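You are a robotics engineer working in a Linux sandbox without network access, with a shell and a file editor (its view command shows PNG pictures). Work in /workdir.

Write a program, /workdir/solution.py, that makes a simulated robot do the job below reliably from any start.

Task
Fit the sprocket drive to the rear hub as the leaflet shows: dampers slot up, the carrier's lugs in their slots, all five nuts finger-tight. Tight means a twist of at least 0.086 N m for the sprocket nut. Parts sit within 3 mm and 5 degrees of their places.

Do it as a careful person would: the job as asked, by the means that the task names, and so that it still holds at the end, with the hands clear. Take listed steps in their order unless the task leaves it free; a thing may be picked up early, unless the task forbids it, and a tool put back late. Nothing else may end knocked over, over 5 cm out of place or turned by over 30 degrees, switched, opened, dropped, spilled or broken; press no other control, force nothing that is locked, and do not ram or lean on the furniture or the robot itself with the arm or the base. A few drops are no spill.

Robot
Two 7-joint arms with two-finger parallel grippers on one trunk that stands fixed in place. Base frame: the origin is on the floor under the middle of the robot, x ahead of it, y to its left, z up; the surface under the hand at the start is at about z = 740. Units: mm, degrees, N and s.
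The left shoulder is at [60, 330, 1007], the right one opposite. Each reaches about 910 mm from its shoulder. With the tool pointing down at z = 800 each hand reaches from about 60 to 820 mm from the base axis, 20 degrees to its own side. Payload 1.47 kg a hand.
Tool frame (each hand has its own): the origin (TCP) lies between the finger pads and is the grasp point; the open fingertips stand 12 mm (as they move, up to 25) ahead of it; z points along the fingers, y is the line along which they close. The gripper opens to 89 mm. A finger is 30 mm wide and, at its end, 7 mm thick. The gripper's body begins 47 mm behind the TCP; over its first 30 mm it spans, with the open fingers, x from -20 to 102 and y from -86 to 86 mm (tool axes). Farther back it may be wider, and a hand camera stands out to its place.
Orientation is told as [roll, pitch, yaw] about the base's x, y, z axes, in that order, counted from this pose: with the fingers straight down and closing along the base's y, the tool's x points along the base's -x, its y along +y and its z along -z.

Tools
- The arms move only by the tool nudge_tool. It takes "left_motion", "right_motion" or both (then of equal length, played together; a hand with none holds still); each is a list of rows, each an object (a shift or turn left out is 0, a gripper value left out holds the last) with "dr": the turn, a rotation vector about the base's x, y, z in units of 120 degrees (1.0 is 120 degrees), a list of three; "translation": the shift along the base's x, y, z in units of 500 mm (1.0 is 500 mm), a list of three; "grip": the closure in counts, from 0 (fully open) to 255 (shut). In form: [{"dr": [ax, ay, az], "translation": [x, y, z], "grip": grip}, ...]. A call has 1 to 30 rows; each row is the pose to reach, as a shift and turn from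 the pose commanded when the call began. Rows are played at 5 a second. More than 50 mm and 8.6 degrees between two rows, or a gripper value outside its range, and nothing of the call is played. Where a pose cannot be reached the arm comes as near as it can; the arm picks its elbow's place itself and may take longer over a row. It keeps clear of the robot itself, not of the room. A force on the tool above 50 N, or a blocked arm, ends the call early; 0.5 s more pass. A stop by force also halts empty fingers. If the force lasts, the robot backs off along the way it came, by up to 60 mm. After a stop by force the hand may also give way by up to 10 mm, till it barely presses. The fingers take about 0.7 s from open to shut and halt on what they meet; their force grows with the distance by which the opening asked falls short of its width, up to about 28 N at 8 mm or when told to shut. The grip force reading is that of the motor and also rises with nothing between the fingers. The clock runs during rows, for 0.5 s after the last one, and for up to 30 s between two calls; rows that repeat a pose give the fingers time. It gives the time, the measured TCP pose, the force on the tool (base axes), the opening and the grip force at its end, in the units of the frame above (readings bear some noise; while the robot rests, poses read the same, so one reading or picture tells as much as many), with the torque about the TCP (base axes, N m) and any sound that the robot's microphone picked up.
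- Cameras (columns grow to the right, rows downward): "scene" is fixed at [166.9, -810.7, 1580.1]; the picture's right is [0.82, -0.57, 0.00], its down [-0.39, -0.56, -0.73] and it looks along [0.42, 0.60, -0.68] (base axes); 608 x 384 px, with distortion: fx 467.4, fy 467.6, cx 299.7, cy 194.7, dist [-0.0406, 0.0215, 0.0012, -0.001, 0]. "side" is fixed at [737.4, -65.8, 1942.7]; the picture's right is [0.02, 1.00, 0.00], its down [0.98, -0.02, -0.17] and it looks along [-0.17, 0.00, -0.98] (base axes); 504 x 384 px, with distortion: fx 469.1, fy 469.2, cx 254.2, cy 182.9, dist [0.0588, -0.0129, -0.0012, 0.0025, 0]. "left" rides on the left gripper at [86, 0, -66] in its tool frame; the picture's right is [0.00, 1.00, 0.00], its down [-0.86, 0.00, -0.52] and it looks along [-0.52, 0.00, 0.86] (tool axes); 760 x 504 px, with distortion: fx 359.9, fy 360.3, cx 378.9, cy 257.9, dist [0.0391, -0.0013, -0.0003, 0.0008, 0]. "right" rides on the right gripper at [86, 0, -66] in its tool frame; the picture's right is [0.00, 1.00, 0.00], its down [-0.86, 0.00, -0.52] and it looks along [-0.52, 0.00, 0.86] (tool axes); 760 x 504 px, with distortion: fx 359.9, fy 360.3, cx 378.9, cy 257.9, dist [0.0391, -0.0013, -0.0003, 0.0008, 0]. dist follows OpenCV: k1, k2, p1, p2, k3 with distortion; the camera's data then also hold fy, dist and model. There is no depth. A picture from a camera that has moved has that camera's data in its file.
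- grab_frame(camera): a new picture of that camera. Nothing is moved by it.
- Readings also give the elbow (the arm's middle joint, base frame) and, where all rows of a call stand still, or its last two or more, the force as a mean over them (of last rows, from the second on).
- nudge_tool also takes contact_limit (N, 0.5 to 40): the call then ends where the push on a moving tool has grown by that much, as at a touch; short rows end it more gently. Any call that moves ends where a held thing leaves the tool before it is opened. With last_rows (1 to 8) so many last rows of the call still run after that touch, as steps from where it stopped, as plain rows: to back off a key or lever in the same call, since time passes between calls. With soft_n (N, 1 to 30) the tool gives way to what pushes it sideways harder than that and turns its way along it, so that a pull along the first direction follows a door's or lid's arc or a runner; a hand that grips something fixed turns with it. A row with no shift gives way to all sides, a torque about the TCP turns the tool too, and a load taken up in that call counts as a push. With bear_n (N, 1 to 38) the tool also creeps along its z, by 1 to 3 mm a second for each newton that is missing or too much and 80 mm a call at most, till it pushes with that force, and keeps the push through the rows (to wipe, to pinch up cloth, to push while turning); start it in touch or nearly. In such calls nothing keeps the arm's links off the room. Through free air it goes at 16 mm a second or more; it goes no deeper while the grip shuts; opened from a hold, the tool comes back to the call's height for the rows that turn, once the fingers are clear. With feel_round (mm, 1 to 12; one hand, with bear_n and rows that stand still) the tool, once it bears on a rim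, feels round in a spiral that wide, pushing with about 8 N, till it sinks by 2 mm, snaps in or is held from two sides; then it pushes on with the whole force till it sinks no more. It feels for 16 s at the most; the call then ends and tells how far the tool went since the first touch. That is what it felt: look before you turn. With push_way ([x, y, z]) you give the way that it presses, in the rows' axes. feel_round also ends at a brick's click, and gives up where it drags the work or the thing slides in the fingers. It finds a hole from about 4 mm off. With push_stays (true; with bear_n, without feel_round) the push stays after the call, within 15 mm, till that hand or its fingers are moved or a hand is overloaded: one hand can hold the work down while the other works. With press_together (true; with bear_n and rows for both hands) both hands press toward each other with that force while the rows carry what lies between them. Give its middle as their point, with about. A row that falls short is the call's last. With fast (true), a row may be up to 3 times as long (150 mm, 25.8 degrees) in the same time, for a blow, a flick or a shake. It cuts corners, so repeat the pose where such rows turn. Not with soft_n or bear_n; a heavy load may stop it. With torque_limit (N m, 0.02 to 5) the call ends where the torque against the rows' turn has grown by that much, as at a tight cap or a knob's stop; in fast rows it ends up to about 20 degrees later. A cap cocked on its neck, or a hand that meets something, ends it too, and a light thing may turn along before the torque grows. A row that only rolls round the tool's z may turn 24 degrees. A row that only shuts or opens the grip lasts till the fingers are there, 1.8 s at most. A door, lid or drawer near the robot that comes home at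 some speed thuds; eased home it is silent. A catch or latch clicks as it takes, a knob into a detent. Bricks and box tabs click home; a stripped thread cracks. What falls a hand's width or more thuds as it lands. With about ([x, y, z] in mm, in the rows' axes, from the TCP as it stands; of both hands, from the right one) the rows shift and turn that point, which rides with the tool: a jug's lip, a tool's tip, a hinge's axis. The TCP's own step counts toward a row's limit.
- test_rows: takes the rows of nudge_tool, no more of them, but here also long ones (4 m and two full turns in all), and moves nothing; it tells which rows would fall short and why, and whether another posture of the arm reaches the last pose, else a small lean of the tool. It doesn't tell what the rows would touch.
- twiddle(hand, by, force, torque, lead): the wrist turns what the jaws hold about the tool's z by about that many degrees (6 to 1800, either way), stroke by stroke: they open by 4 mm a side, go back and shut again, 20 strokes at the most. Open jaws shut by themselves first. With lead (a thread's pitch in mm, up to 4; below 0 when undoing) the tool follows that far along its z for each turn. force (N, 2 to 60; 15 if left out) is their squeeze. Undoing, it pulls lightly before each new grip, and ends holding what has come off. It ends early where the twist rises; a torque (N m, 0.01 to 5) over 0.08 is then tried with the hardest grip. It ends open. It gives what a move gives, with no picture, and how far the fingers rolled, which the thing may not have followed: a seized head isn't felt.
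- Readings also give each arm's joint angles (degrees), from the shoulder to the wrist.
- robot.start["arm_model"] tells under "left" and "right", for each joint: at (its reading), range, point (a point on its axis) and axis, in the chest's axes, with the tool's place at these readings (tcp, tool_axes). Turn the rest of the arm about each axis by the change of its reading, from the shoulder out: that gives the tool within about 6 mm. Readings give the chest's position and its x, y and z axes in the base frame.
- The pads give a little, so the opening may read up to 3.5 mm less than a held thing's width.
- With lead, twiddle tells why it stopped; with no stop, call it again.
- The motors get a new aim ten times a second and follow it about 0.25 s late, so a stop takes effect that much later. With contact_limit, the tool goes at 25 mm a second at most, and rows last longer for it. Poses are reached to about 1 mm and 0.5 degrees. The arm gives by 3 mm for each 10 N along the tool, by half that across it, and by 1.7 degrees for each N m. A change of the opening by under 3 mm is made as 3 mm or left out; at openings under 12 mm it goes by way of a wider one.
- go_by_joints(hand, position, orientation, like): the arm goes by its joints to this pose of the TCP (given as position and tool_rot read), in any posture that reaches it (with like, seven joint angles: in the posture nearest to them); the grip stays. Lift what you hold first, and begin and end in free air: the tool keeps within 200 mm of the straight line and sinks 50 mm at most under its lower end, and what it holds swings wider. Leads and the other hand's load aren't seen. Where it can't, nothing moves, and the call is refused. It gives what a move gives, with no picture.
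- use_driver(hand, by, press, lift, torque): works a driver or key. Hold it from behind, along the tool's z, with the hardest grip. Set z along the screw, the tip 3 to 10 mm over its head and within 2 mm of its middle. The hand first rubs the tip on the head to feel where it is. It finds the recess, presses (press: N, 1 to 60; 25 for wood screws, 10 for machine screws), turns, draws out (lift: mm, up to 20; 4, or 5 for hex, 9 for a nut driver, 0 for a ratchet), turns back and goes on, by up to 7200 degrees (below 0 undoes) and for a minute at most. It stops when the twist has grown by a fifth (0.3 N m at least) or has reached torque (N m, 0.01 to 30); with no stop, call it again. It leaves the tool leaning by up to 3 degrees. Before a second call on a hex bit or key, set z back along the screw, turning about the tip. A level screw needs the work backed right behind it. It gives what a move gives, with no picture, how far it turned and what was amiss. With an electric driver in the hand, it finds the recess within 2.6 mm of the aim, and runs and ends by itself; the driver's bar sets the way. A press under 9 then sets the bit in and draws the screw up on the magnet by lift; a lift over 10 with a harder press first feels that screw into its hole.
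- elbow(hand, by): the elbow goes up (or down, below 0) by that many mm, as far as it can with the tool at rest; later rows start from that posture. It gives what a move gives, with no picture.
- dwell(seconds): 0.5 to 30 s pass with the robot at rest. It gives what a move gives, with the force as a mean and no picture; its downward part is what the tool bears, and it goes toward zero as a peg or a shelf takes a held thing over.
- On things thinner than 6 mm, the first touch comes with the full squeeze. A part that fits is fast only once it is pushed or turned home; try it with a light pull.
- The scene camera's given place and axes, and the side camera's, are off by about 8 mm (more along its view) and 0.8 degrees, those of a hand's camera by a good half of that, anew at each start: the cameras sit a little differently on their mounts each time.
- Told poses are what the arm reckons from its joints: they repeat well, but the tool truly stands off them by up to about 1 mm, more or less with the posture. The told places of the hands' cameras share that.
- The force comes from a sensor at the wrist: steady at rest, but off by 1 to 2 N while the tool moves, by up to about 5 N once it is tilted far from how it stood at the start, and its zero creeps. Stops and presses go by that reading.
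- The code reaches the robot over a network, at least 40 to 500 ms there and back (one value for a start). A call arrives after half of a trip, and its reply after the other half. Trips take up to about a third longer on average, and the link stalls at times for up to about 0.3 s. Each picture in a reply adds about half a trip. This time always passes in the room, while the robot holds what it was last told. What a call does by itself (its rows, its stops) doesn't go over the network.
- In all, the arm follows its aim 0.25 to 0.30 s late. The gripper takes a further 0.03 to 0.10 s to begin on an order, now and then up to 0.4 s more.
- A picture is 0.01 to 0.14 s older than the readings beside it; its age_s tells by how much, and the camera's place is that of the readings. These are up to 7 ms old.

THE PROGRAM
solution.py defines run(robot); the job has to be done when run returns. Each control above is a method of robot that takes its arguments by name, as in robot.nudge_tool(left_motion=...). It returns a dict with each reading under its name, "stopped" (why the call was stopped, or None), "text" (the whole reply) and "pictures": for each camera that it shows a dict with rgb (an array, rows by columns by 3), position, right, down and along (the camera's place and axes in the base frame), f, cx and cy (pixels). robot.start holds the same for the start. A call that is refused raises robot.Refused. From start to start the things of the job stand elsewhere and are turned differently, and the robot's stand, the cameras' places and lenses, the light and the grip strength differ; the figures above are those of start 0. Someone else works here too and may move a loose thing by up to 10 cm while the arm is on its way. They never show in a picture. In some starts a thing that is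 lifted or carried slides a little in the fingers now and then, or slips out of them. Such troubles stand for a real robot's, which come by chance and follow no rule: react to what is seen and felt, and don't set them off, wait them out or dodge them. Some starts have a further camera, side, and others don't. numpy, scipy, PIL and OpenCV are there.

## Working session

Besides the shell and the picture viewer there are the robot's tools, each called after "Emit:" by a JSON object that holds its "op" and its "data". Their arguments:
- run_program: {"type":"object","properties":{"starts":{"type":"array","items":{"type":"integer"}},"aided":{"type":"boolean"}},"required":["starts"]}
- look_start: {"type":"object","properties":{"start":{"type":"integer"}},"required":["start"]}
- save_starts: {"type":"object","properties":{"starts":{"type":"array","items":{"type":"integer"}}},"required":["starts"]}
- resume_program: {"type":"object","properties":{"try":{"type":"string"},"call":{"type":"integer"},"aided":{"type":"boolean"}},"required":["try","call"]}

Start 0 reads:
time: 0.0
left_position: [382.8, 81.6, 1110.9]
left_tool_rot: [0.0, 0.0, 0.0]
left_force: [0.0, 0.0, 0.0]
left_moment: [0.0, 0.0, 0.0]
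left_opening: 88.9
left_finger_force: 0.1
left_joint angles: [46.5, -13.3, -7.6, 107.1, -1.7, 86.0, -140.9]
left_elbow: [53.9, 346.9, 1304.1]
right_position: [406.0, -282.3, 1169.4]
right_tool_rot: [0.0, 0.0, 0.0]
right_force: [0.0, 0.0, 0.0]
right_moment: [0.0, 0.0, 0.0]
right_opening: 88.9
right_finger_force: 0.0
right_joint angles: [82.6, -39.1, -44.6, 102.7, -27.3, 105.6, -142.7]
right_elbow: [75.7, -489.2, 1258.0]
chest position: [-0.1, 0.0, 1007.1]
chest axes: [[1.0, -0.0002, 0.0], [0.0002, 1.0, 0.0], [0.0, 0.0, 1.0]]
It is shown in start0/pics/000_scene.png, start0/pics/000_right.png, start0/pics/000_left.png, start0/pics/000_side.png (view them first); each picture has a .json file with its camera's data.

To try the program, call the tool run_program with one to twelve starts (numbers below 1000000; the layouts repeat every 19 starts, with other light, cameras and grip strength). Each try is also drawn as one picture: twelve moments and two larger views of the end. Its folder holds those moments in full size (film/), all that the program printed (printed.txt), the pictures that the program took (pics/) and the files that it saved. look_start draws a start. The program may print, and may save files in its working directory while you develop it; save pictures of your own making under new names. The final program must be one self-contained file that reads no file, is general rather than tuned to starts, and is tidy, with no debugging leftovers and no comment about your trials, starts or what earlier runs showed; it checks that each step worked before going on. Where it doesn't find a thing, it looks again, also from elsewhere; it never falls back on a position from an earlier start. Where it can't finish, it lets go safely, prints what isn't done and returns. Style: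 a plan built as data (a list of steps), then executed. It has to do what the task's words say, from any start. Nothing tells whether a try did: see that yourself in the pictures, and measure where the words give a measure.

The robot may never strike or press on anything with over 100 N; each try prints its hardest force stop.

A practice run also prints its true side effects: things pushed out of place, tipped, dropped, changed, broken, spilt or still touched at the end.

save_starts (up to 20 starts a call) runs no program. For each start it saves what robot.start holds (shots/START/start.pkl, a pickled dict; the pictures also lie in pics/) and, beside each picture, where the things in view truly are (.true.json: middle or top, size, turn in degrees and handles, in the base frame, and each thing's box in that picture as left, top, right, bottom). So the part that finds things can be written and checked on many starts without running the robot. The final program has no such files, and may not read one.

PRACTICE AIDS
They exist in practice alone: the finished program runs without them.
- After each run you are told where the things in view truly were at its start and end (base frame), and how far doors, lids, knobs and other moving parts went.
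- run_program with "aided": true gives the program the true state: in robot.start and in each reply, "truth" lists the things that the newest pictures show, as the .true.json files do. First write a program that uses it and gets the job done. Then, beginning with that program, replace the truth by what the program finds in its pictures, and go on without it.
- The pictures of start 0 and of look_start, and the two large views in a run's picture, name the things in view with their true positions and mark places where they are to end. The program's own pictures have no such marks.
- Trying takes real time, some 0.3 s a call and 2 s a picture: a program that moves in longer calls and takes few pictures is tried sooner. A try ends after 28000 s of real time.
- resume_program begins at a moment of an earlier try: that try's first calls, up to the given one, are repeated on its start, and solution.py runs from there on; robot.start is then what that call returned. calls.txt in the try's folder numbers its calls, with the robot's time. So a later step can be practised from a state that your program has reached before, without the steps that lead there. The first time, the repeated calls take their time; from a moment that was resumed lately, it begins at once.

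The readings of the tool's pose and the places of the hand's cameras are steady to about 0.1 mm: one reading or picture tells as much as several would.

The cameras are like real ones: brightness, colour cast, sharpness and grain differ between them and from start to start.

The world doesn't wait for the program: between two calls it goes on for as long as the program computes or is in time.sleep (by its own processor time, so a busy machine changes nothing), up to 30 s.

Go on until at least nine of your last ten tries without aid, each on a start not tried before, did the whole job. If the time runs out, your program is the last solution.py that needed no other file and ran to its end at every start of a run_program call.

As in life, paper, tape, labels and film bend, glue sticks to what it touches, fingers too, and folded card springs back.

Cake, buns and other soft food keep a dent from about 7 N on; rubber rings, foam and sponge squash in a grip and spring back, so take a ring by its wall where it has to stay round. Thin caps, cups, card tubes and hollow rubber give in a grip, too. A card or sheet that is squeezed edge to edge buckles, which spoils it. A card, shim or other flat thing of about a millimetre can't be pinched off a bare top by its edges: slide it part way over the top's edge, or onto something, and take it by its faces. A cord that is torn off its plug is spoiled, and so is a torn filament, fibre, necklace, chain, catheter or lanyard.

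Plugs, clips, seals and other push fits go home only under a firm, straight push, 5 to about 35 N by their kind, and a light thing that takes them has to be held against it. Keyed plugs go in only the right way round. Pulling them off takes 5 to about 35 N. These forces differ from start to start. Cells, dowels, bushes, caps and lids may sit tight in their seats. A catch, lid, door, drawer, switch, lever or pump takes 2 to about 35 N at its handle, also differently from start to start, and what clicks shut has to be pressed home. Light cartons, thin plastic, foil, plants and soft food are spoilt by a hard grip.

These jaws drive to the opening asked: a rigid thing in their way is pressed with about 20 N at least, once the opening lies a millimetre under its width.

```bash
cd /workdir; ls -laR . | head -50; cat start0/pics/*.json; nproc; free -g; python3 -c "import cv2, scipy, numpy; print(cv2.__version__, scipy.__version__, numpy.__version__)"
```

```text
.:
total 16
drwxr-xr-x  4 agent agent 4096 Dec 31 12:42 .
drwxr-xr-x 22 root  root  4096 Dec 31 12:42 ..
drwxr-xr-x  2 agent agent 4096 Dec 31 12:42 pics
drwxr-xr-x  3 agent agent 4096 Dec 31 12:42 start0

./pics:
total 8
drwxr-xr-x 2 agent agent 4096 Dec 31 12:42 .
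drwxr-xr-x 4 agent agent 4096 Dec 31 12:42 ..

./start0:
total 12
drwxr-xr-x 3 agent agent 4096 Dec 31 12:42 .
drwxr-xr-x 4 agent agent 4096 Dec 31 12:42 ..
drwxr-xr-x 2 agent agent 4096 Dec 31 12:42 pics

./start0/pics:
total 1664
drwxr-xr-x 2 agent agent   4096 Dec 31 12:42 .
drwxr-xr-x 3 agent agent   4096 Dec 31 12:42 ..
-rw-r--r-- 1 agent agent    272 Jan  1  1970 000_left.json
-rw-r--r-- 1 agent agent 499324 Jan  1  1970 000_left.png
-rw-r--r-- 1 agent agent    273 Jan  1  1970 000_right.json
-rw-r--r-- 1 agent agent 489287 Jan  1  1970 000_right.png
-rw-r--r-- 1 agent agent    272 Jan  1  1970 000_scene.json
-rw-r--r-- 1 agent agent 395274 Jan  1  1970 000_scene.png
-rw-r--r-- 1 agent agent    273 Jan  1  1970 000_side.json
-rw-r--r-- 1 agent agent 289878 Jan  1  1970 000_side.png
{"position": [295.8, 81.3, 1176.6], "right": [0.0015, 1.0, 0.0001], "down": [0.8562, -0.0013, 0.5167], "along": [0.5167, -0.0007, -0.8562], "f": 359.9, "cx": 378.9, "cy": 257.9, "fy": 360.3, "dist": [0.0391, -0.0013, -0.0003, 0.0008, 0], "model": "radial", "age_s": 0.021}{"position": [319.7, -282.5, 1235.0], "right": [0.0004, 1.0, 0.0006], "down": [0.8564, -0.0007, 0.5163], "along": [0.5163, 0.0004, -0.8564], "f": 359.9, "cx": 378.9, "cy": 257.9, "fy": 360.3, "dist": [0.0391, -0.0013, -0.0003, 0.0008, 0], "model": "radial", "age_s": 0.024}{"position": [166.9, -810.7, 1580.1], "right": [0.8206, -0.5715, 0.0], "down": [-0.39, -0.5599, -0.731], "along": [0.4178, 0.5998, -0.6824], "f": 467.4, "cx": 299.7, "cy": 194.7, "fy": 467.6, "dist": [-0.0406, 0.0215, 0.0012, -0.001, 0], "model": "radial", "age_s": 0.039}{"position": [737.4, -65.8, 1942.7], "right": [0.0229, 0.9997, 0.0], "down": [0.9845, -0.0226, -0.1739], "along": [-0.1739, 0.004, -0.9848], "f": 469.1, "cx": 254.2, "cy": 182.9, "fy":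 469.2, "dist": [0.0588, -0.0129, -0.0012, 0.0025, 0], "model": "radial", "age_s": 0.039}2
               total        used        free      shared  buff/cache   available
Mem:               3           0           3           0           0           3
Swap:              0           0           0
4.12.0 1.16.1 2.3.5
```

View /workdir/start0/pics/000_scene.png

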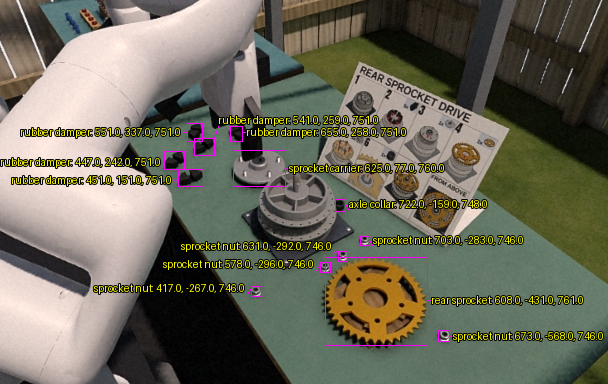

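View /workdir/start0/pics/000_right.png

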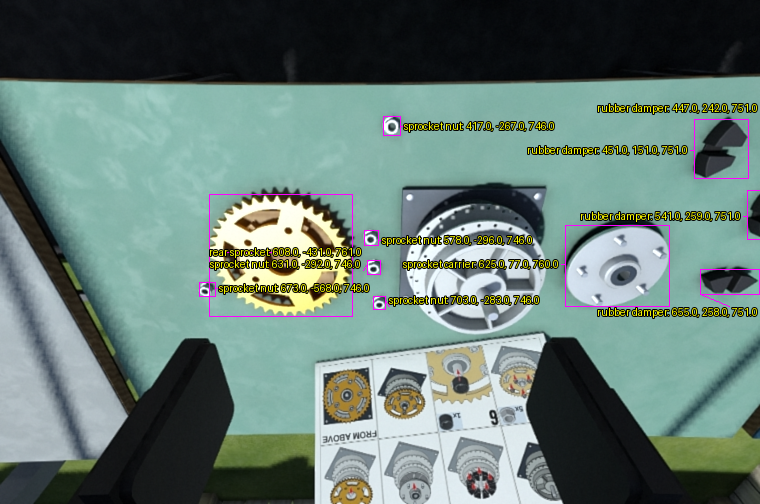

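View /workdir/start0/pics/000_left.png

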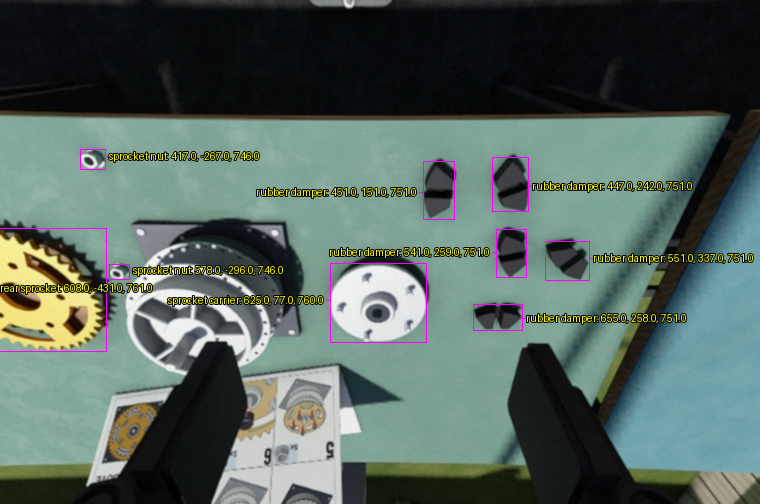

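View /workdir/start0/pics/000_side.png

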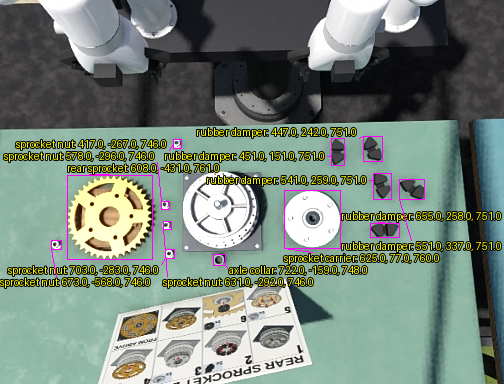

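Emit:
{"op": "save_starts", "data": {"starts": [0,1,2,3,4,5,6,7,8,9,10,11,12,13,14,15,16,17,18,19]}}

```text
shots/0: start.pkl, pics/000_scene.true.json, pics/000_right.true.json, pics/000_left.true.json, pics/000_side.true.json
shots/1: start.pkl, pics/000_scene.true.json, pics/000_right.true.json, pics/000_left.true.json, pics/000_side.true.json
shots/2: start.pkl, pics/000_scene.true.json, pics/000_right.true.json, pics/000_left.true.json, pics/000_side.true.json
shots/3: start.pkl, pics/000_scene.true.json, pics/000_right.true.json, pics/000_left.true.json, pics/000_side.true.json
shots/4: start.pkl, pics/000_scene.true.json, pics/000_right.true.json, pics/000_left.true.json, pics/000_side.true.json
shots/5: start.pkl, pics/000_scene.true.json, pics/000_right.true.json, pics/000_left.true.json, pics/000_side.true.json
shots/6: start.pkl, pics/000_scene.true.json, pics/000_right.true.json, pics/000_left.true.json, pics/000_side.true.json
shots/7: start.pkl, pics/000_scene.true.json, pics/000_right.true.json, pics/000_left.true.json, pics/000_side.true.json
shots/8: start.pkl, pics/000_scene.true.json, pics/000_right.true.json, pics/000_left.true.json, pics/000_side.true.json
shots/9: start.pkl, pics/000_scene.true.json, pics/000_right.true.json, pics/000_left.true.json, pics/000_side.true.json
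shots/10: start.pkl, pics/000_scene.true.json, pics/000_right.true.json, pics/000_left.true.json, pics/000_side.true.json
shots/11: start.pkl, pics/000_scene.true.json, pics/000_right.true.json, pics/000_left.true.json, pics/000_side.true.json
shots/12: start.pkl, pics/000_scene.true.json, pics/000_right.true.json, pics/000_left.true.json, pics/000_side.true.json
shots/13: start.pkl, pics/000_scene.true.json, pics/000_right.true.json, pics/000_left.true.json, pics/000_side.true.json
shots/14: start.pkl, pics/000_scene.true.json, pics/000_right.true.json, pics/000_left.true.json, pics/000_side.true.json
shots/15: start.pkl, pics/000_scene.true.json, pics/000_right.true.json, pics/000_left.true.json, pics/000_side.true.json
shots/16: start.pkl, pics/000_scene.true.json, pics/000_right.true.json, pics/000_left.true.json, pics/000_side.true.json
shots/17: start.pkl, pics/000_scene.true.json, pics/000_right.true.json, pics/000_left.true.json, pics/000_side.true.json
shots/18: start.pkl, pics/000_scene.true.json, pics/000_right.true.json, pics/000_left.true.json, pics/000_side.true.json
shots/19: start.pkl, pics/000_scene.true.json, pics/000_right.true.json, pics/000_left.true.json, pics/000_side.true.json
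```

```bash
cd /workdir; ls -R shots/0; cat shots/0/pics/000_side.true.json; python3 -c "
import pickle
d=pickle.load(open('shots/0/start.pkl','rb'))
for k,v in d.items():
    if k=='pictures':
        for c,p in v.items(): print(c,{a:(b if a!='rgb' else b.shape) for a,b in p.items()})
    else: print(k,v)
"
```

```text
shots/0:
pics
start.pkl

shots/0/pics:
000_left.json
000_left.png
000_left.true.json
000_right.json
000_right.png
000_right.true.json
000_scene.json
000_scene.png
000_scene.true.json
000_side.json
000_side.png
000_side.true.json
{"time_s": 0.0, "things": [{"name": "rubber damper", "centre": [447.0, 242.0, 751.0], "size": [33.0, 69.0, 22.0], "yaw": 113.0, "tilt": 0, "foot_top_z": [740.0, 762.0], "box": [363, 136, 382, 161]}, {"name": "rubber damper", "centre": [451.0, 151.0, 751.0], "size": [33.0, 69.0, 22.0], "yaw": -92.0, "tilt": 0, "foot_top_z": [740.0, 762.0], "box": [331, 138, 344, 165]}, {"name": "rubber damper", "centre": [655.0, 258.0, 751.0], "size": [33.0, 69.0, 22.0], "yaw": -179.0, "tilt": 0, "foot_top_z": [740.0, 762.0], "box": [370, 223, 399, 237]}, {"name": "rubber damper", "centre": [551.0, 337.0, 751.0], "size": [33.0, 69.0, 22.0], "yaw": -41.0, "tilt": 0, "foot_top_z": [740.0, 762.0], "box": [399, 179, 424, 199]}, {"name": "rubber damper", "centre": [541.0, 259.0, 751.0], "size": [33.0, 69.0, 22.0], "yaw": -76.0, "tilt": 0, "foot_top_z": [740.0, 762.0], "box": [373, 173, 391, 199]}, {"name": "sprocket carrier", "centre": [625.0, 77.0, 760.0], "size": [142.0, 142.0, 41.0], "yaw": -126.0, "tilt": 0, "foot_top_z": [740.0, 781.0], "box": [284, 190, 340, 248]}, {"name": "rear sprocket", "centre": [608.0, -431.0, 761.0], "size": [208.0, 208.0, 7.0], "yaw": -90.0, "tilt": 0, "foot_top_z": [758.0, 765.0], "box": [67, 175, 152, 259]}, {"name": "axle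 collar", "centre": [722.0, -159.0, 748.0], "size": [28.0, 28.0, 16.0], "yaw": -2.0, "tilt": 0, "foot_top_z": [740.0, 756.0], "box": [213, 254, 225, 265]}, {"name": "sprocket nut", "centre": [703.0, -283.0, 746.0], "size": [22.0, 22.0, 11.0], "yaw": -107.0, "tilt": 0, "foot_top_z": [740.0, 751.0], "box": [165, 249, 174, 258]}, {"name": "sprocket nut", "centre": [631.0, -292.0, 746.0], "size": [22.0, 22.0, 11.0], "yaw": 172.0, "tilt": 0, "foot_top_z": [740.0, 751.0], "box": [163, 221, 171, 229]}, {"name": "sprocket nut", "centre": [673.0, -568.0, 746.0], "size": [22.0, 22.0, 11.0], "yaw": 71.0, "tilt": 0, "foot_top_z": [740.0, 751.0], "box": [51, 240, 61, 249]}, {"name": "sprocket nut", "centre": [417.0, -267.0, 746.0], "size": [22.0, 22.0, 11.0], "yaw": 62.0, "tilt": 0, "foot_top_z": [740.0, 751.0], "box": [173, 139, 181, 148]}, {"name": "sprocket nut", "centre": [578.0, -296.0, 746.0], "size": [22.0, 22.0, 11.0], "yaw": 179.0, "tilt": 0, "foot_top_z": [740.0, 751.0], "box": [161, 201, 169, 209]}]}stopped None
text time: 0.0
left_position: [382.8, 81.6, 1110.9]
left_tool_rot: [0.0, 0.0, 0.0]
left_force: [0.0, 0.0, 0.0]
left_moment: [0.0, 0.0, 0.0]
left_opening: 88.9
left_finger_force: 0.1
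left_joint angles: [46.5, -13.3, -7.6, 107.1, -1.7, 86.0, -140.9]
left_elbow: [53.9, 346.9, 1304.1]
right_position: [406.0, -282.3, 1169.4]
right_tool_rot: [0.0, 0.0, 0.0]
right_force: [0.0, 0.0, 0.0]
right_moment: [0.0, 0.0, 0.0]
right_opening: 88.9
right_finger_force: 0.0
right_joint angles: [82.6, -39.1, -44.6, 102.7, -27.3, 105.6, -142.7]
right_elbow: [75.7, -489.2, 1258.0]
chest position: [-0.1, 0.0, 1007.1]
chest axes: [[1.0, -0.0002, 0.0], [0.0002, 1.0, 0.0], [0.0, 0.0, 1.0]]
time 0.0
left_position [382.8, 81.6, 1110.9]
left_tool_rot [0.0, 0.0, 0.0]
left_force [0.0, 0.0, 0.0]
left_moment [0.0, 0.0, 0.0]
left_opening 88.9
left_finger_force 0.1
left_joint angles [46.5, -13.3, -7.6, 107.1, -1.7, 86.0, -140.9]
left_elbow [53.9, 346.9, 1304.1]
right_position [406.0, -282.3, 1169.4]
right_tool_rot [0.0, 0.0, 0.0]
right_force [0.0, 0.0, 0.0]
right_moment [0.0, 0.0, 0.0]
right_opening 88.9
right_finger_force 0.0
right_joint angles [82.6, -39.1, -44.6, 102.7, -27.3, 105.6, -142.7]
right_elbow [75.7, -489.2, 1258.0]
chest position [-0.1, 0.0, 1007.1]
chest axes [[1.0, -0.0002, 0.0], [0.0002, 1.0, 0.0], [0.0, 0.0, 1.0]]
scene {'position': array([ 166.9, -810.7, 1580.1]), 'right': array([ 0.8206, -0.5715,  0.    ]), 'down': array([-0.39  , -0.5599, -0.731 ]), 'along': array([ 0.4178,  0.5998, -0.6824]), 'f': 467.4, 'cx': 299.7, 'cy': 194.7, 'fy': 467.6, 'dist': array([-0.0406,  0.0215,  0.0012, -0.001 ,  0.    ]), 'model': 'radial', 'age_s': 0.039, 'rgb': (384, 608, 3)}
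right {'position': array([ 319.7, -282.5, 1235. ]), 'right': array([4.e-04, 1.e+00, 6.e-04]), 'down': array([ 8.564e-01, -7.000e-04,  5.163e-01]), 'along': array([ 5.163e-01,  4.000e-04, -8.564e-01]), 'f': 359.9, 'cx': 378.9, 'cy': 257.9, 'fy': 360.3, 'dist': array([ 0.0391, -0.0013, -0.0003,  0.0008,  0.    ]), 'model': 'radial', 'age_s': 0.024, 'rgb': (504, 760, 3)}
left {'position': array([ 295.8,   81.3, 1176.6]), 'right': array([1.5e-03, 1.0e+00, 1.0e-04]), 'down': array([ 0.8562, -0.0013,  0.5167]), 'along': array([ 5.167e-01, -7.000e-04, -8.562e-01]), 'f': 359.9, 'cx': 378.9, 'cy': 257.9, 'fy': 360.3, 'dist': array([ 0.0391, -0.0013, -0.0003,  0.0008,  0.    ]), 'model': 'radial', 'age_s': 0.021, 'rgb': (504, 760, 3)}
side {'position': array([ 737.4,  -65.8, 1942.7]), 'right': array([0.0229, 0.9997, 0.    ]), 'down': array([ 0.9845, -0.0226, -0.1739]), 'along': array([-0.1739,  0.004 , -0.9848]), 'f': 469.1, 'cx': 254.2, 'cy': 182.9, 'fy': 469.2, 'dist': array([ 0.0588, -0.0129, -0.0012,  0.0025,  0.    ]), 'model': 'radial', 'age_s': 0.039, 'rgb': (384, 504, 3)}
arm_model {'left': {'at': [46.48, -13.32, -7.64, 107.14, -1.74, 86.05, -140.87], 'range': [[-175.0, 175.0], [-116.0, 118.0], [-175.0, 175.0], [-3.0, 181.0], [-175.0, 175.0], [-95.0, 178.0], [-175.0, 175.0]], 'point': [[60.0, 330.0, 0.0], [60.0, 330.0, 0.0], [13.5, 378.9, 285.1], [53.5, 347.0, 297.1], [324.0, 129.7, 350.9], [324.0, 129.7, 350.9], [382.9, 81.7, 253.9]], 'axis': [[0.0, 0.0, -1.0], [0.7251, 0.6886, 0.0], [0.1586, -0.167, -0.9731], [0.6296, 0.7763, -0.0306], [-0.7735, 0.6301, 0.0687], [0.6315, 0.7753, -0.0004], [0.0001, 0.0004, 1.0]], 'slides': [False, False, False, False, False, False, False], 'tcp': [382.9, 81.6, 104.1], 'tool_axes': [[-1.0, 0.0007, 0.0001], [0.0007, 1.0, -0.0004], [-0.0001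, -0.0004, -1.0]]}, 'right': {'at': [82.63, -39.07, -44.56, 102.65, -27.32, 105.56, -142.69], 'range': [[-175.0, 175.0], [-116.0, 118.0], [-175.0, 175.0], [-3.0, 181.0], [-175.0, 175.0], [-95.0, 178.0], [-175.0, 175.0]], 'point': [[60.0, -330.0, 0.0], [60.0, -330.0, 0.0], [36.3, -513.1, 227.5], [76.6, -489.0, 251.1], [345.8, -328.4, 409.2], [345.8, -328.4, 409.2], [406.2, -282.3, 312.2]], 'axis': [[0.0, 0.0, 1.0], [-0.9917, 0.1283, 0.0], [-0.0808, -0.625, 0.7764], [-0.6367, 0.6317, 0.4422], [0.7659, 0.5844, 0.268], [-0.6066, 0.795, 0.0], [-0.0002, -0.0002, -1.0]], 'slides': [False, False, False, False, False, False, False], 'tcp': [406.2, -282.3, 162.4], 'tool_axes': [[-1.0, -0.0006, 0.0002], [-0.0006, 1.0, -0.0001], [-0.0002, -0.0002, -1.0]]}}
```

```bash
cd /workdir; cat > summ.py <<'E'
import json,glob,pickle,sys
import numpy as np
for s in range(20):
    d=pickle.load(open(f'shots/{s}/start.pkl','rb'))
    th={}
    for f in glob.glob(f'shots/{s}/pics/*.true.json'):
        for t in json.load(open(f))['things']:
            th[(t['name'],tuple(t['centre']))]=t
    print('== ',s,list(d['pictures']),d['left_position'],d['right_position'],d['left_tool_rot'],d['chest position'],d['pictures']['scene']['position'], d['pictures'].get('side',{}).get('position'))
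    for k in sorted(th):
        t=th[k]; print('   ',t['name'],t['centre'],t['size'],t['yaw'],t['tilt'],t['foot_top_z'],{a:b for a,b in t.items() if a not in('name','centre','size','yaw','tilt','foot_top_z','box')})
E
python3 summ.py | cut -c1-250 | head -150
```

```text
==  0 ['scene', 'right', 'left', 'side'] [382.8, 81.6, 1110.9] [406.0, -282.3, 1169.4] [0.0, 0.0, 0.0] [-0.1, 0.0, 1007.1] [ 166.9 -810.7 1580.1] [ 737.4  -65.8 1942.7]
    axle collar [722.0, -159.0, 748.0] [28.0, 28.0, 16.0] -2.0 0 [740.0, 756.0] {}
    rear sprocket [608.0, -431.0, 761.0] [208.0, 208.0, 7.0] -90.0 0 [758.0, 765.0] {}
    rubber damper [447.0, 242.0, 751.0] [33.0, 69.0, 22.0] 113.0 0 [740.0, 762.0] {}
    rubber damper [451.0, 151.0, 751.0] [33.0, 69.0, 22.0] -92.0 0 [740.0, 762.0] {}
    rubber damper [541.0, 259.0, 751.0] [33.0, 69.0, 22.0] -76.0 0 [740.0, 762.0] {}
    rubber damper [551.0, 337.0, 751.0] [33.0, 69.0, 22.0] -41.0 0 [740.0, 762.0] {}
    rubber damper [655.0, 258.0, 751.0] [33.0, 69.0, 22.0] -179.0 0 [740.0, 762.0] {}
    sprocket carrier [625.0, 77.0, 760.0] [142.0, 142.0, 41.0] -126.0 0 [740.0, 781.0] {}
    sprocket nut [417.0, -267.0, 746.0] [22.0, 22.0, 11.0] 62.0 0 [740.0, 751.0] {}
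    sprocket nut [578.0, -296.0, 746.0] [22.0, 22.0, 11.0] 179.0 0 [740.0, 751.0] {}
    sprocket nut [631.0, -292.0, 746.0] [22.0, 22.0, 11.0] 172.0 0 [740.0, 751.0] {}
    sprocket nut [673.0, -568.0, 746.0] [22.0, 22.0, 11.0] 71.0 0 [740.0, 751.0] {}
    sprocket nut [703.0, -283.0, 746.0] [22.0, 22.0, 11.0] -107.0 0 [740.0, 751.0] {}
==  1 ['scene', 'right', 'left', 'side'] [315.1, 232.7, 1144.2] [371.5, -123.6, 1171.8] [0.0, 0.0, 0.0] [-0.0, -0.0, 1007.2] [1112.6  149.7 1727.8] [ 108.1 1080.9 1168.1]
    axle collar [344.0, 542.0, 748.0] [28.0, 28.0, 16.0] 107.0 0 [740.0, 756.0] {}
    rear sprocket [451.0, -103.0, 761.0] [208.0, 208.0, 7.0] -95.0 0 [758.0, 765.0] {}
    rubber damper [353.0, 398.0, 751.0] [33.0, 69.0, 22.0] -124.0 0 [740.0, 762.0] {}
    rubber damper [372.0, 270.0, 751.0] [33.0, 69.0, 22.0] 20.0 0 [740.0, 762.0] {}
    rubber damper [461.0, 504.0, 751.0] [33.0, 69.0, 22.0] 16.0 0 [740.0, 762.0] {}
    rubber damper [652.0, 566.0, 751.0] [33.0, 69.0, 22.0] 37.0 0 [740.0, 762.0] {}
    rubber damper [746.0, 445.0, 751.0] [33.0, 69.0, 22.0] -143.0 0 [740.0, 762.0] {}
    sprocket carrier [566.0, 303.0, 760.0] [142.0, 142.0, 41.0] 131.0 0 [740.0, 781.0] {}
    sprocket nut [310.0, -104.0, 746.0] [22.0, 22.0, 11.0] -93.0 0 [740.0, 751.0] {}
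    sprocket nut [312.0, 80.0, 746.0] [22.0, 22.0, 11.0] -57.0 0 [740.0, 751.0] {}
    sprocket nut [316.0, -329.0, 746.0] [22.0, 22.0, 11.0] -22.0 0 [740.0, 751.0] {}
    sprocket nut [489.0, -334.0, 746.0] [22.0, 22.0, 11.0] 10.0 0 [740.0, 751.0] {}
    sprocket nut [498.0, -257.0, 746.0] [22.0, 22.0, 11.0] 113.0 0 [740.0, 751.0] {}
    sprocket rest [451.0, -103.0, 749.0] [150.0, 150.0, 18.0] -95.0 0 [740.0, 758.0] {}
==  2 ['scene', 'right', 'left', 'side'] [356.6, 294.6, 1152.6] [462.8, 6.1, 1111.8] [-0.1, -0.1, -0.1] [0.0, -0.1, 1006.9] [ 700.9  942.5 1460.1] [  98.7  838.3 1591.6]
    axle collar [425.0, 299.0, 748.0] [28.0, 28.0, 16.0] -13.0 0 [740.0, 756.0] {}
    rear sprocket [556.0, -92.0, 761.0] [208.0, 208.0, 7.0] -81.0 0 [758.0, 765.0] {}
    rubber damper [312.0, 560.0, 751.0] [33.0, 69.0, 22.0] -6.0 0 [740.0, 762.0] {}
    rubber damper [394.0, 525.0, 751.0] [33.0, 69.0, 22.0] -27.0 0 [740.0, 762.0] {}
    rubber damper [436.0, 403.0, 751.0] [33.0, 69.0, 22.0] -123.0 0 [740.0, 762.0] {}
    rubber damper [518.0, 600.0, 751.0] [33.0, 69.0, 22.0] 50.0 0 [740.0, 762.0] {}
    rubber damper [560.0, 275.0, 751.0] [33.0, 69.0, 22.0] -107.0 0 [740.0, 762.0] {}
    sprocket carrier [591.0, 395.0, 760.0] [142.0, 142.0, 41.0] 93.0 0 [740.0, 781.0] {}
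    sprocket nut [319.0, -229.0, 746.0] [22.0, 22.0, 11.0] -1.0 0 [740.0, 751.0] {}
    sprocket nut [328.0, 155.0, 746.0] [22.0, 22.0, 11.0] -79.0 0 [740.0, 751.0] {}
    sprocket nut [392.0, -167.0, 746.0] [22.0, 22.0, 11.0] 156.0 0 [740.0, 751.0] {}
    sprocket nut [404.0, -57.0, 746.0] [22.0, 22.0, 11.0] 104.0 0 [740.0, 751.0] {}
    sprocket nut [439.0, -310.0, 746.0] [22.0, 22.0, 11.0] 98.0 0 [740.0, 751.0] {}
    sprocket rest [556.0, -92.0, 749.0] [150.0, 150.0, 18.0] -81.0 0 [740.0, 758.0] {}
==  3 ['scene', 'right', 'left', 'side'] [368.1, 133.3, 1101.3] [364.4, -143.2, 1176.7] [0.0, 0.0, 0.0] [-0.0, 0.0, 1007.0] [ 212.1 -777.7 1513.5] [ 312.1  -57.9 1945.2]
    axle collar [749.0, -64.0, 748.0] [28.0, 28.0, 16.0] -21.0 0 [740.0, 756.0] {}
    rear sprocket [647.0, -313.0, 761.0] [208.0, 208.0, 7.0] -87.0 0 [758.0, 765.0] {}
    rubber damper [463.0, 214.0, 751.0] [33.0, 69.0, 22.0] 46.0 0 [740.0, 762.0] {}
    rubber damper [490.0, 90.0, 751.0] [33.0, 69.0, 22.0] 17.0 0 [740.0, 762.0] {}
    rubber damper [563.0, 290.0, 751.0] [33.0, 69.0, 22.0] -180.0 0 [740.0, 762.0] {}
    rubber damper [638.0, 282.0, 751.0] [33.0, 69.0, 22.0] 86.0 0 [740.0, 762.0] {}
    rubber damper [728.0, 397.0, 751.0] [33.0, 69.0, 22.0] 125.0 0 [740.0, 762.0] {}
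    sprocket carrier [658.0, 164.0, 760.0] [142.0, 142.0, 41.0] 87.0 0 [740.0, 781.0] {}
    sprocket nut [395.0, -21.0, 746.0] [22.0, 22.0, 11.0] -116.0 0 [740.0, 751.0] {}
    sprocket nut [409.0, -359.0, 746.0] [22.0, 22.0, 11.0] -180.0 0 [740.0, 751.0] {}
    sprocket nut [439.0, -169.0, 746.0] [22.0, 22.0, 11.0] 92.0 0 [740.0, 751.0] {}
    sprocket nut [457.0, -310.0, 746.0] [22.0, 22.0, 11.0] -88.0 0 [740.0, 751.0] {}
    sprocket nut [746.0, -172.0, 746.0] [22.0, 22.0, 11.0] -60.0 0 [740.0, 751.0] {}
==  4 ['scene', 'right', 'left', 'side'] [364.7, 143.4, 1109.4] [369.7, -128.8, 1173.2] [0.0, 0.1, 0.1] [0.1, -0.1, 1006.9] [ 898.2 -596.3 1471.2] [ 128.8   80.7 1945.7]
    axle collar [278.0, 23.0, 748.0] [28.0, 28.0, 16.0] -149.0 0 [740.0, 756.0] {}
    rear sprocket [488.0, -213.0, 761.0] [208.0, 208.0, 7.0] -86.0 0 [758.0, 765.0] {}
    rubber damper [319.0, 138.0, 751.0] [33.0, 69.0, 22.0] -37.0 0 [740.0, 762.0] {}
    rubber damper [330.0, 311.0, 751.0] [33.0, 69.0, 22.0] -97.0 0 [740.0, 762.0] {}
    rubber damper [405.0, 556.0, 751.0] [33.0, 69.0, 22.0] 135.0 0 [740.0, 762.0] {}
    rubber damper [418.0, 429.0, 751.0] [33.0, 69.0, 22.0] 135.0 0 [740.0, 762.0] {}
    rubber damper [602.0, 445.0, 751.0] [33.0, 69.0, 22.0] -159.0 0 [740.0, 762.0] {}
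    sprocket carrier [469.0, 278.0, 760.0] [142.0, 142.0, 41.0] 79.0 0 [740.0, 781.0] {}
    sprocket nut [297.0, -413.0, 746.0] [22.0, 22.0, 11.0] 131.0 0 [740.0, 751.0] {}
    sprocket nut [318.0, -153.0, 746.0] [22.0, 22.0, 11.0] 7.0 0 [740.0, 751.0] {}
    sprocket nut [332.0, -349.0, 746.0] [22.0, 22.0, 11.0] 78.0 0 [740.0, 751.0] {}
    sprocket nut [358.0, -404.0, 746.0] [22.0, 22.0, 11.0] -90.0 0 [740.0, 751.0] {}
    sprocket nut [464.0, -374.0, 746.0] [22.0, 22.0, 11.0] -154.0 0 [740.0, 751.0] {}
==  5 ['scene', 'right', 'left', 'side'] [375.5, 110.5, 1106.0] [344.8, -185.4, 1114.1] [0.0, 0.0, 0.0] [0.1, -0.1, 1006.9] [ 178.8  989.1 1783.7] [ 102.7   55.3 1874. ]
    axle collar [463.0, 108.0, 748.0] [28.0, 28.0, 16.0] 54.0 0 [740.0, 756.0] {}
    rear sprocket [535.0, -267.0, 761.0] [208.0, 208.0, 7.0] -89.0 0 [758.0, 765.0] {}
    rubber damper [303.0, 307.0, 751.0] [33.0, 69.0, 22.0] 6.0 0 [740.0, 762.0] {}
    rubber damper [367.0, 394.0, 751.0] [33.0, 69.0, 22.0] 66.0 0 [740.0, 762.0] {}
    rubber damper [386.0, 274.0, 751.0] [33.0, 69.0, 22.0] 179.0 0 [740.0, 762.0] {}
    rubber damper [433.0, 185.0, 751.0] [33.0, 69.0, 22.0] 176.0 0 [740.0, 762.0] {}
    rubber damper [470.0, 370.0, 751.0] [33.0, 69.0, 22.0] -83.0 0 [740.0, 762.0] {}
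    sprocket carrier [581.0, 192.0, 760.0] [142.0, 142.0, 41.0] 11.0 0 [740.0, 781.0] {}
    sprocket nut [310.0, -149.0, 746.0] [22.0, 22.0, 11.0] 59.0 0 [740.0, 751.0] {}
    sprocket nut [322.0, 18.0, 746.0] [22.0, 22.0, 11.0] -25.0 0 [740.0, 751.0] {}
    sprocket nut [384.0, -262.0, 746.0] [22.0, 22.0, 11.0] -174.0 0 [740.0, 751.0] {}
    sprocket nut [429.0, -251.0, 746.0] [22.0, 22.0, 11.0] 76.0 0 [740.0, 751.0] {}
    sprocket nut [439.0, -415.0, 746.0] [22.0, 22.0, 11.0] 119.0 0 [740.0, 751.0] {}
    sprocket rest [535.0, -267.0, 749.0] [150.0, 150.0, 18.0] -89.0 0 [740.0, 758.0] {}
==  6 ['scene', 'right', 'left', 'side'] [366.5, 409.1, 1190.2] [317.6, -35.8, 1168.3] [0.0, 0.0, 0.0] [-0.0, 0.1, 1006.9] [ 331.6 -716.5 1520.1] [ 110.5  156.5 1931.1]
    axle collar [473.0, 407.0, 748.0] [28.0, 28.0, 16.0] -51.0 0 [740.0, 756.0] {}
    rear sprocket [498.0, -212.0, 761.0] [208.0, 208.0, 7.0] -81.0 0 [758.0, 765.0] {}
    rubber damper [290.0, 279.0, 751.0] [33.0, 69.0, 22.0] 85.0 0 [740.0, 762.0] {}
    rubber damper [343.0, 510.0, 751.0] [33.0, 69.0, 22.0] 145.0 0 [740.0, 762.0] {}
    rubber damper [398.0, 408.0, 751.0] [33.0, 69.0, 22.0] 16.0 0 [740.0, 762.0] {}
    rubber damper [565.0, 316.0, 751.0] [33.0, 69.0, 22.0] 24.0 0 [740.0, 762.0] {}
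    rubber damper [598.0, 479.0, 751.0] [33.0, 69.0, 22.0] 52.0 0 [740.0, 762.0] {}
    sprocket carrier [438.0, 269.0, 760.0] [142.0, 142.0, 41.0] 5.0 0 [740.0, 781.0] {}
    sprocket nut [263.0, 1.0, 746.0] [22.0, 22.0, 11.0] 141.0 0 [740.0, 751.0] {}
    sprocket nut [290.0, 74.0, 746.0] [22.0, 22.0, 11.0] 84.0 0 [740.0, 751.0] {}
    sprocket nut [295.0, -159.0, 746.0] [22.0, 22.0, 11.0] 80.0 0 [740.0, 751.0] {}
    sprocket nut [403.0, -47.0, 746.0] [22.0, 22.0, 11.0] -60.0 0 [740.0, 751.0] {}
    sprocket nut [530.0, -65.0, 746.0] [22.0, 22.0, 11.0] 130.0 0 [740.0, 751.0] {}
==  7 ['scene', 'right', 'left', 'side'] [395.4, 303.0, 1115.3] [318.6, -34.8, 1137.7] [0.0, 0.0, 0.1] [-0.2, -0.0, 1006.9] [1077.7  134.5 1763.3] [  18.7 -502.1 2036.7]
    axle collar [371.0, 669.0, 748.0] [28.0, 28.0, 16.0] 48.0 0 [740.0, 756.0] {}
    rear sprocket [581.0, -114.0, 761.0] [208.0, 208.0, 7.0] -103.0 0 [758.0, 765.0] {}
    rubber damper [383.0, 310.0, 751.0] [33.0, 69.0, 22.0] -133.0 0 [740.0, 762.0] {}
    rubber damper [438.0, 409.0, 751.0] [33.0, 69.0, 22.0] -113.0 0 [740.0, 762.0] {}
    rubber damper [455.0, 713.0, 751.0] [33.0, 69.0, 22.0] -42.0 0 [740.0, 762.0] {}
    rubber damper [511.0, 543.0, 751.0] [33.0, 69.0, 22.0] 91.0 0 [740.0, 762.0] {}
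    rubber damper [635.0, 576.0, 751.0] [33.0, 69.0, 22.0] 21.0 0 [740.0, 762.0] {}
    sprocket carrier [643.0, 426.0, 760.0] [142.0, 142.0, 41.0] -173.0 0 [740.0, 781.0] {}
    sprocket nut [380.0, 56.0, 746.0] [22.0, 22.0, 11.0] 62.0 0 [740.0, 751.0] {}
    sprocket nut [400.0, -147.0, 746.0] [22.0, 22.0, 11.0] -128.0 0 [740.0, 751.0] {}
    sprocket nut [407.0, -286.0, 746.0] [22.0, 22.0, 11.0] 88.0 0 [740.0, 751.0] {}
    sprocket nut [415.0, 153.0, 746.0] [22.0, 22.0, 11.0] -11.0 0 [740.0, 751.0] {}
    sprocket nut [702.0, 146.0, 746.0] [22.0, 22.0, 11.0] 13.0 0 [740.0, 751.0] {}
==  8 ['scene', 'right', 'left', 'side'] [322.3, 332.3, 1171.2] [462.8, -16.7, 1102.5] [0.3, 0.0, -0.1] [-0.1, -0.1, 1007.0] [1011.7  154.7 1713.7] [ 163.2  122.8 1937.6]
    axle collar [287.0, 298.0, 748.0] [28.0, 28.0, 16.0] 174.0 0 [740.0, 756.0] {}
    leaflet [734.0, 183.0, 873.0] [420.0, 193.0, 265.0] -90.0 0 [740.0, 1005.0] {}
    rear sprocket [499.0, -120.0, 761.0] [208.0, 208.0, 7.0] -93.0 0 [758.0, 765.0] {}
    rubber damper [257.0, 602.0, 751.0] [33.0, 69.0, 22.0] -23.0 0 [740.0, 762.0] {}
    rubber damper [284.0, 220.0, 751.0] [33.0, 69.0, 22.0] 52.0 0 [740.0, 762.0] {}
    rubber damper [342.0, 581.0, 751.0] [33.0, 69.0, 22.0] -177.0 0 [740.0, 762.0] {}
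    rubber damper [349.0, 675.0, 751.0] [33.0, 69.0, 22.0] -60.0 0 [740.0, 762.0] {}
    rubber damper [618.0, 514.0, 751.0] [33.0, 69.0, 22.0] -87.0 0 [740.0, 762.0] {}
    sprocket carrier [434.0, 444.0, 760.0] [142.0, 142.0, 41.0] -7.0 0 [740.0, 781.0] {}
    sprocket nut [270.0, -75.0, 746.0] [22.0, 22.0, 11.0] -157.0 0 [740.0, 751.0] {}
    sprocket nut [282.0, -270.0, 746.0] [22.0, 22.0, 11.0] 35.0 0 [740.0, 751.0] {}
    sprocket nut [317.0, 86.0, 746.0] [22.0, 22.0, 11.0] 121.0 0 [740.0, 751.0] {}
    sprocket nut [494.0, 56.0, 746.0] [22.0, 22.0, 11.0] 48.0 0 [740.0, 751.0] {}
    sprocket nut [589.0, 122.0, 746.0] [22.0, 22.0, 11.0] 59.0 0 [740.0, 751.0] {}
    sprocket rest [499.0, -120.0, 749.0] [150.0, 150.0, 18.0] -93.0 0 [740.0, 758.0] {}
==  9 ['scene', 'right', 'left', 'side'] [350.1, 176.1, 1113.6] [350.1, -175.0, 1135.6] [0.0, 0.0, 0.0] [-0.1, -0.2, 1007.0] [1072.6 -838.5 1750.8] [ 184.1 -111.7 1912.3]
    axle collar [266.0, 254.0, 748.0] [28.0, 28.0, 16.0] 35.0 0 [740.0, 756.0] {}
    rear sprocket [487.0, -311.0, 761.0] [208.0, 208.0, 7.0] -93.0 0 [758.0, 765.0] {}
    rubber damper [276.0, 106.0, 751.0] [33.0, 69.0, 22.0] -140.0 0 [740.0, 762.0] {}
    rubber damper [276.0, 400.0, 751.0] [33.0, 69.0, 22.0] -101.0 0 [740.0, 762.0] {}
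    rubber damper [370.0, 345.0, 751.0] [33.0, 69.0, 22.0] 102.0 0 [740.0, 762.0] {}
    rubber damper [373.0, 235.0, 751.0] [33.0, 69.0, 22.0] 152.0 0 [740.0, 762.0] {}
    rubber damper [575.0, 403.0, 751.0] [33.0, 69.0, 22.0] -137.0 0 [740.0, 762.0] {}
    sprocket carrier [519.0, 260.0, 760.0] [142.0, 142.0, 41.0] 12.0 0 [740.0, 781.0] {}
    sprocket nut [313.0, -233.0, 746.0] [22.0, 22.0, 11.0] 0.0 0 [740.0, 751.0] {}
    sprocket nut [334.0, -304.0, 746.0] [22.0, 22.0, 11.0] 81.0 0 [740.0, 751.0] {}
    sprocket nut [357.0, -467.0, 746.0] [22.0, 22.0, 11.0] -171.0 0 [740.0, 751.0] {}
    sprocket nut [392.0, -169.0, 746.0] [22.0, 22.0, 11.0] -161.0 0 [740.0, 751.0] {}
    sprocket nut [577.0, -106.0, 746.0] [22.0, 22.0, 11.0] -60.0 0 [740.0, 751.0] {}
    sprocket rest [487.0, -311.0, 749.0] [150.0, 150.0, 18.0] -93.0 0 [740.0, 758.0] {}
==  10 ['scene', 'right', 'left', 'side'] [345.1, 184.6, 1179.0] [382.4, -85.4, 1111.6] [0.1, 0.1, 0.0] [0.2, 0.1, 1006.9] [ 249.1  921.4 1535.6] [ 217.6  173.2 1941.2]
    axle collar [373.0, 93.0, 748.0] [28.0, 28.0, 16.0] -80.0 0 [740.0, 756.0] {}
    rear sprocket [584.0, -241.0, 761.0] [208.0, 208.0, 7.0] -87.0 0 [758.0, 765.0] {}
    rubber damper [400.0, 429.0, 751.0] [33.0, 69.0, 22.0] 49.0 0 [740.0, 762.0] {}Exception ignored on flushing sys.stdout:
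BrokenPipeError: [Errno 32] Broken pipe
```

```bash
cd /workdir; mkdir -p v; python3 -c "
import pickle,numpy as np,cv2
for cam,W in (('side',504),('scene',504)):
  for g in range(2):
    ims=[]
    for s in range(g*10,g*10+10):
        d=pickle.load(open(f'shots/{s}/start.pkl','rb'))
        im=d['pictures'][cam]['rgb'][:,:,::-1].copy(); print(im.shape,end=' ')
        im=cv2.resize(im,(504,384)); cv2.putText(im,str(s),(5,25),0,1,(0,255,255),2); ims.append(im)
    ims+= [ims[0]*0]*2
    cv2.imwrite(f'v/{cam}{g}.png',np.vstack([np.hstack(ims[i*4:i*4+4]) for i in range(3)]))
"
```

```text
(384, 504, 3) (384, 504, 3) (384, 504, 3) (384, 504, 3) (384, 504, 3) (384, 504, 3) (384, 504, 3) (384, 504, 3) (384, 504, 3) (384, 504, 3) (384, 504, 3) (384, 504, 3) (384, 504, 3) (384, 504, 3) (384, 504, 3) (384, 504, 3) (384, 504, 3) (384, 504, 3) (384, 504, 3) (384, 504, 3) (384, 608, 3) (384, 608, 3) (384, 608, 3) (384, 608, 3) (384, 608, 3) (384, 608, 3) (384, 608, 3) (384, 608, 3) (384, 608, 3) (384, 608, 3) (384, 608, 3) (384, 608, 3) (384, 608, 3) (384, 608, 3) (384, 608, 3) (384, 608, 3) (384, 608, 3) (384, 608, 3) (384, 608, 3) (384, 608, 3) 
```

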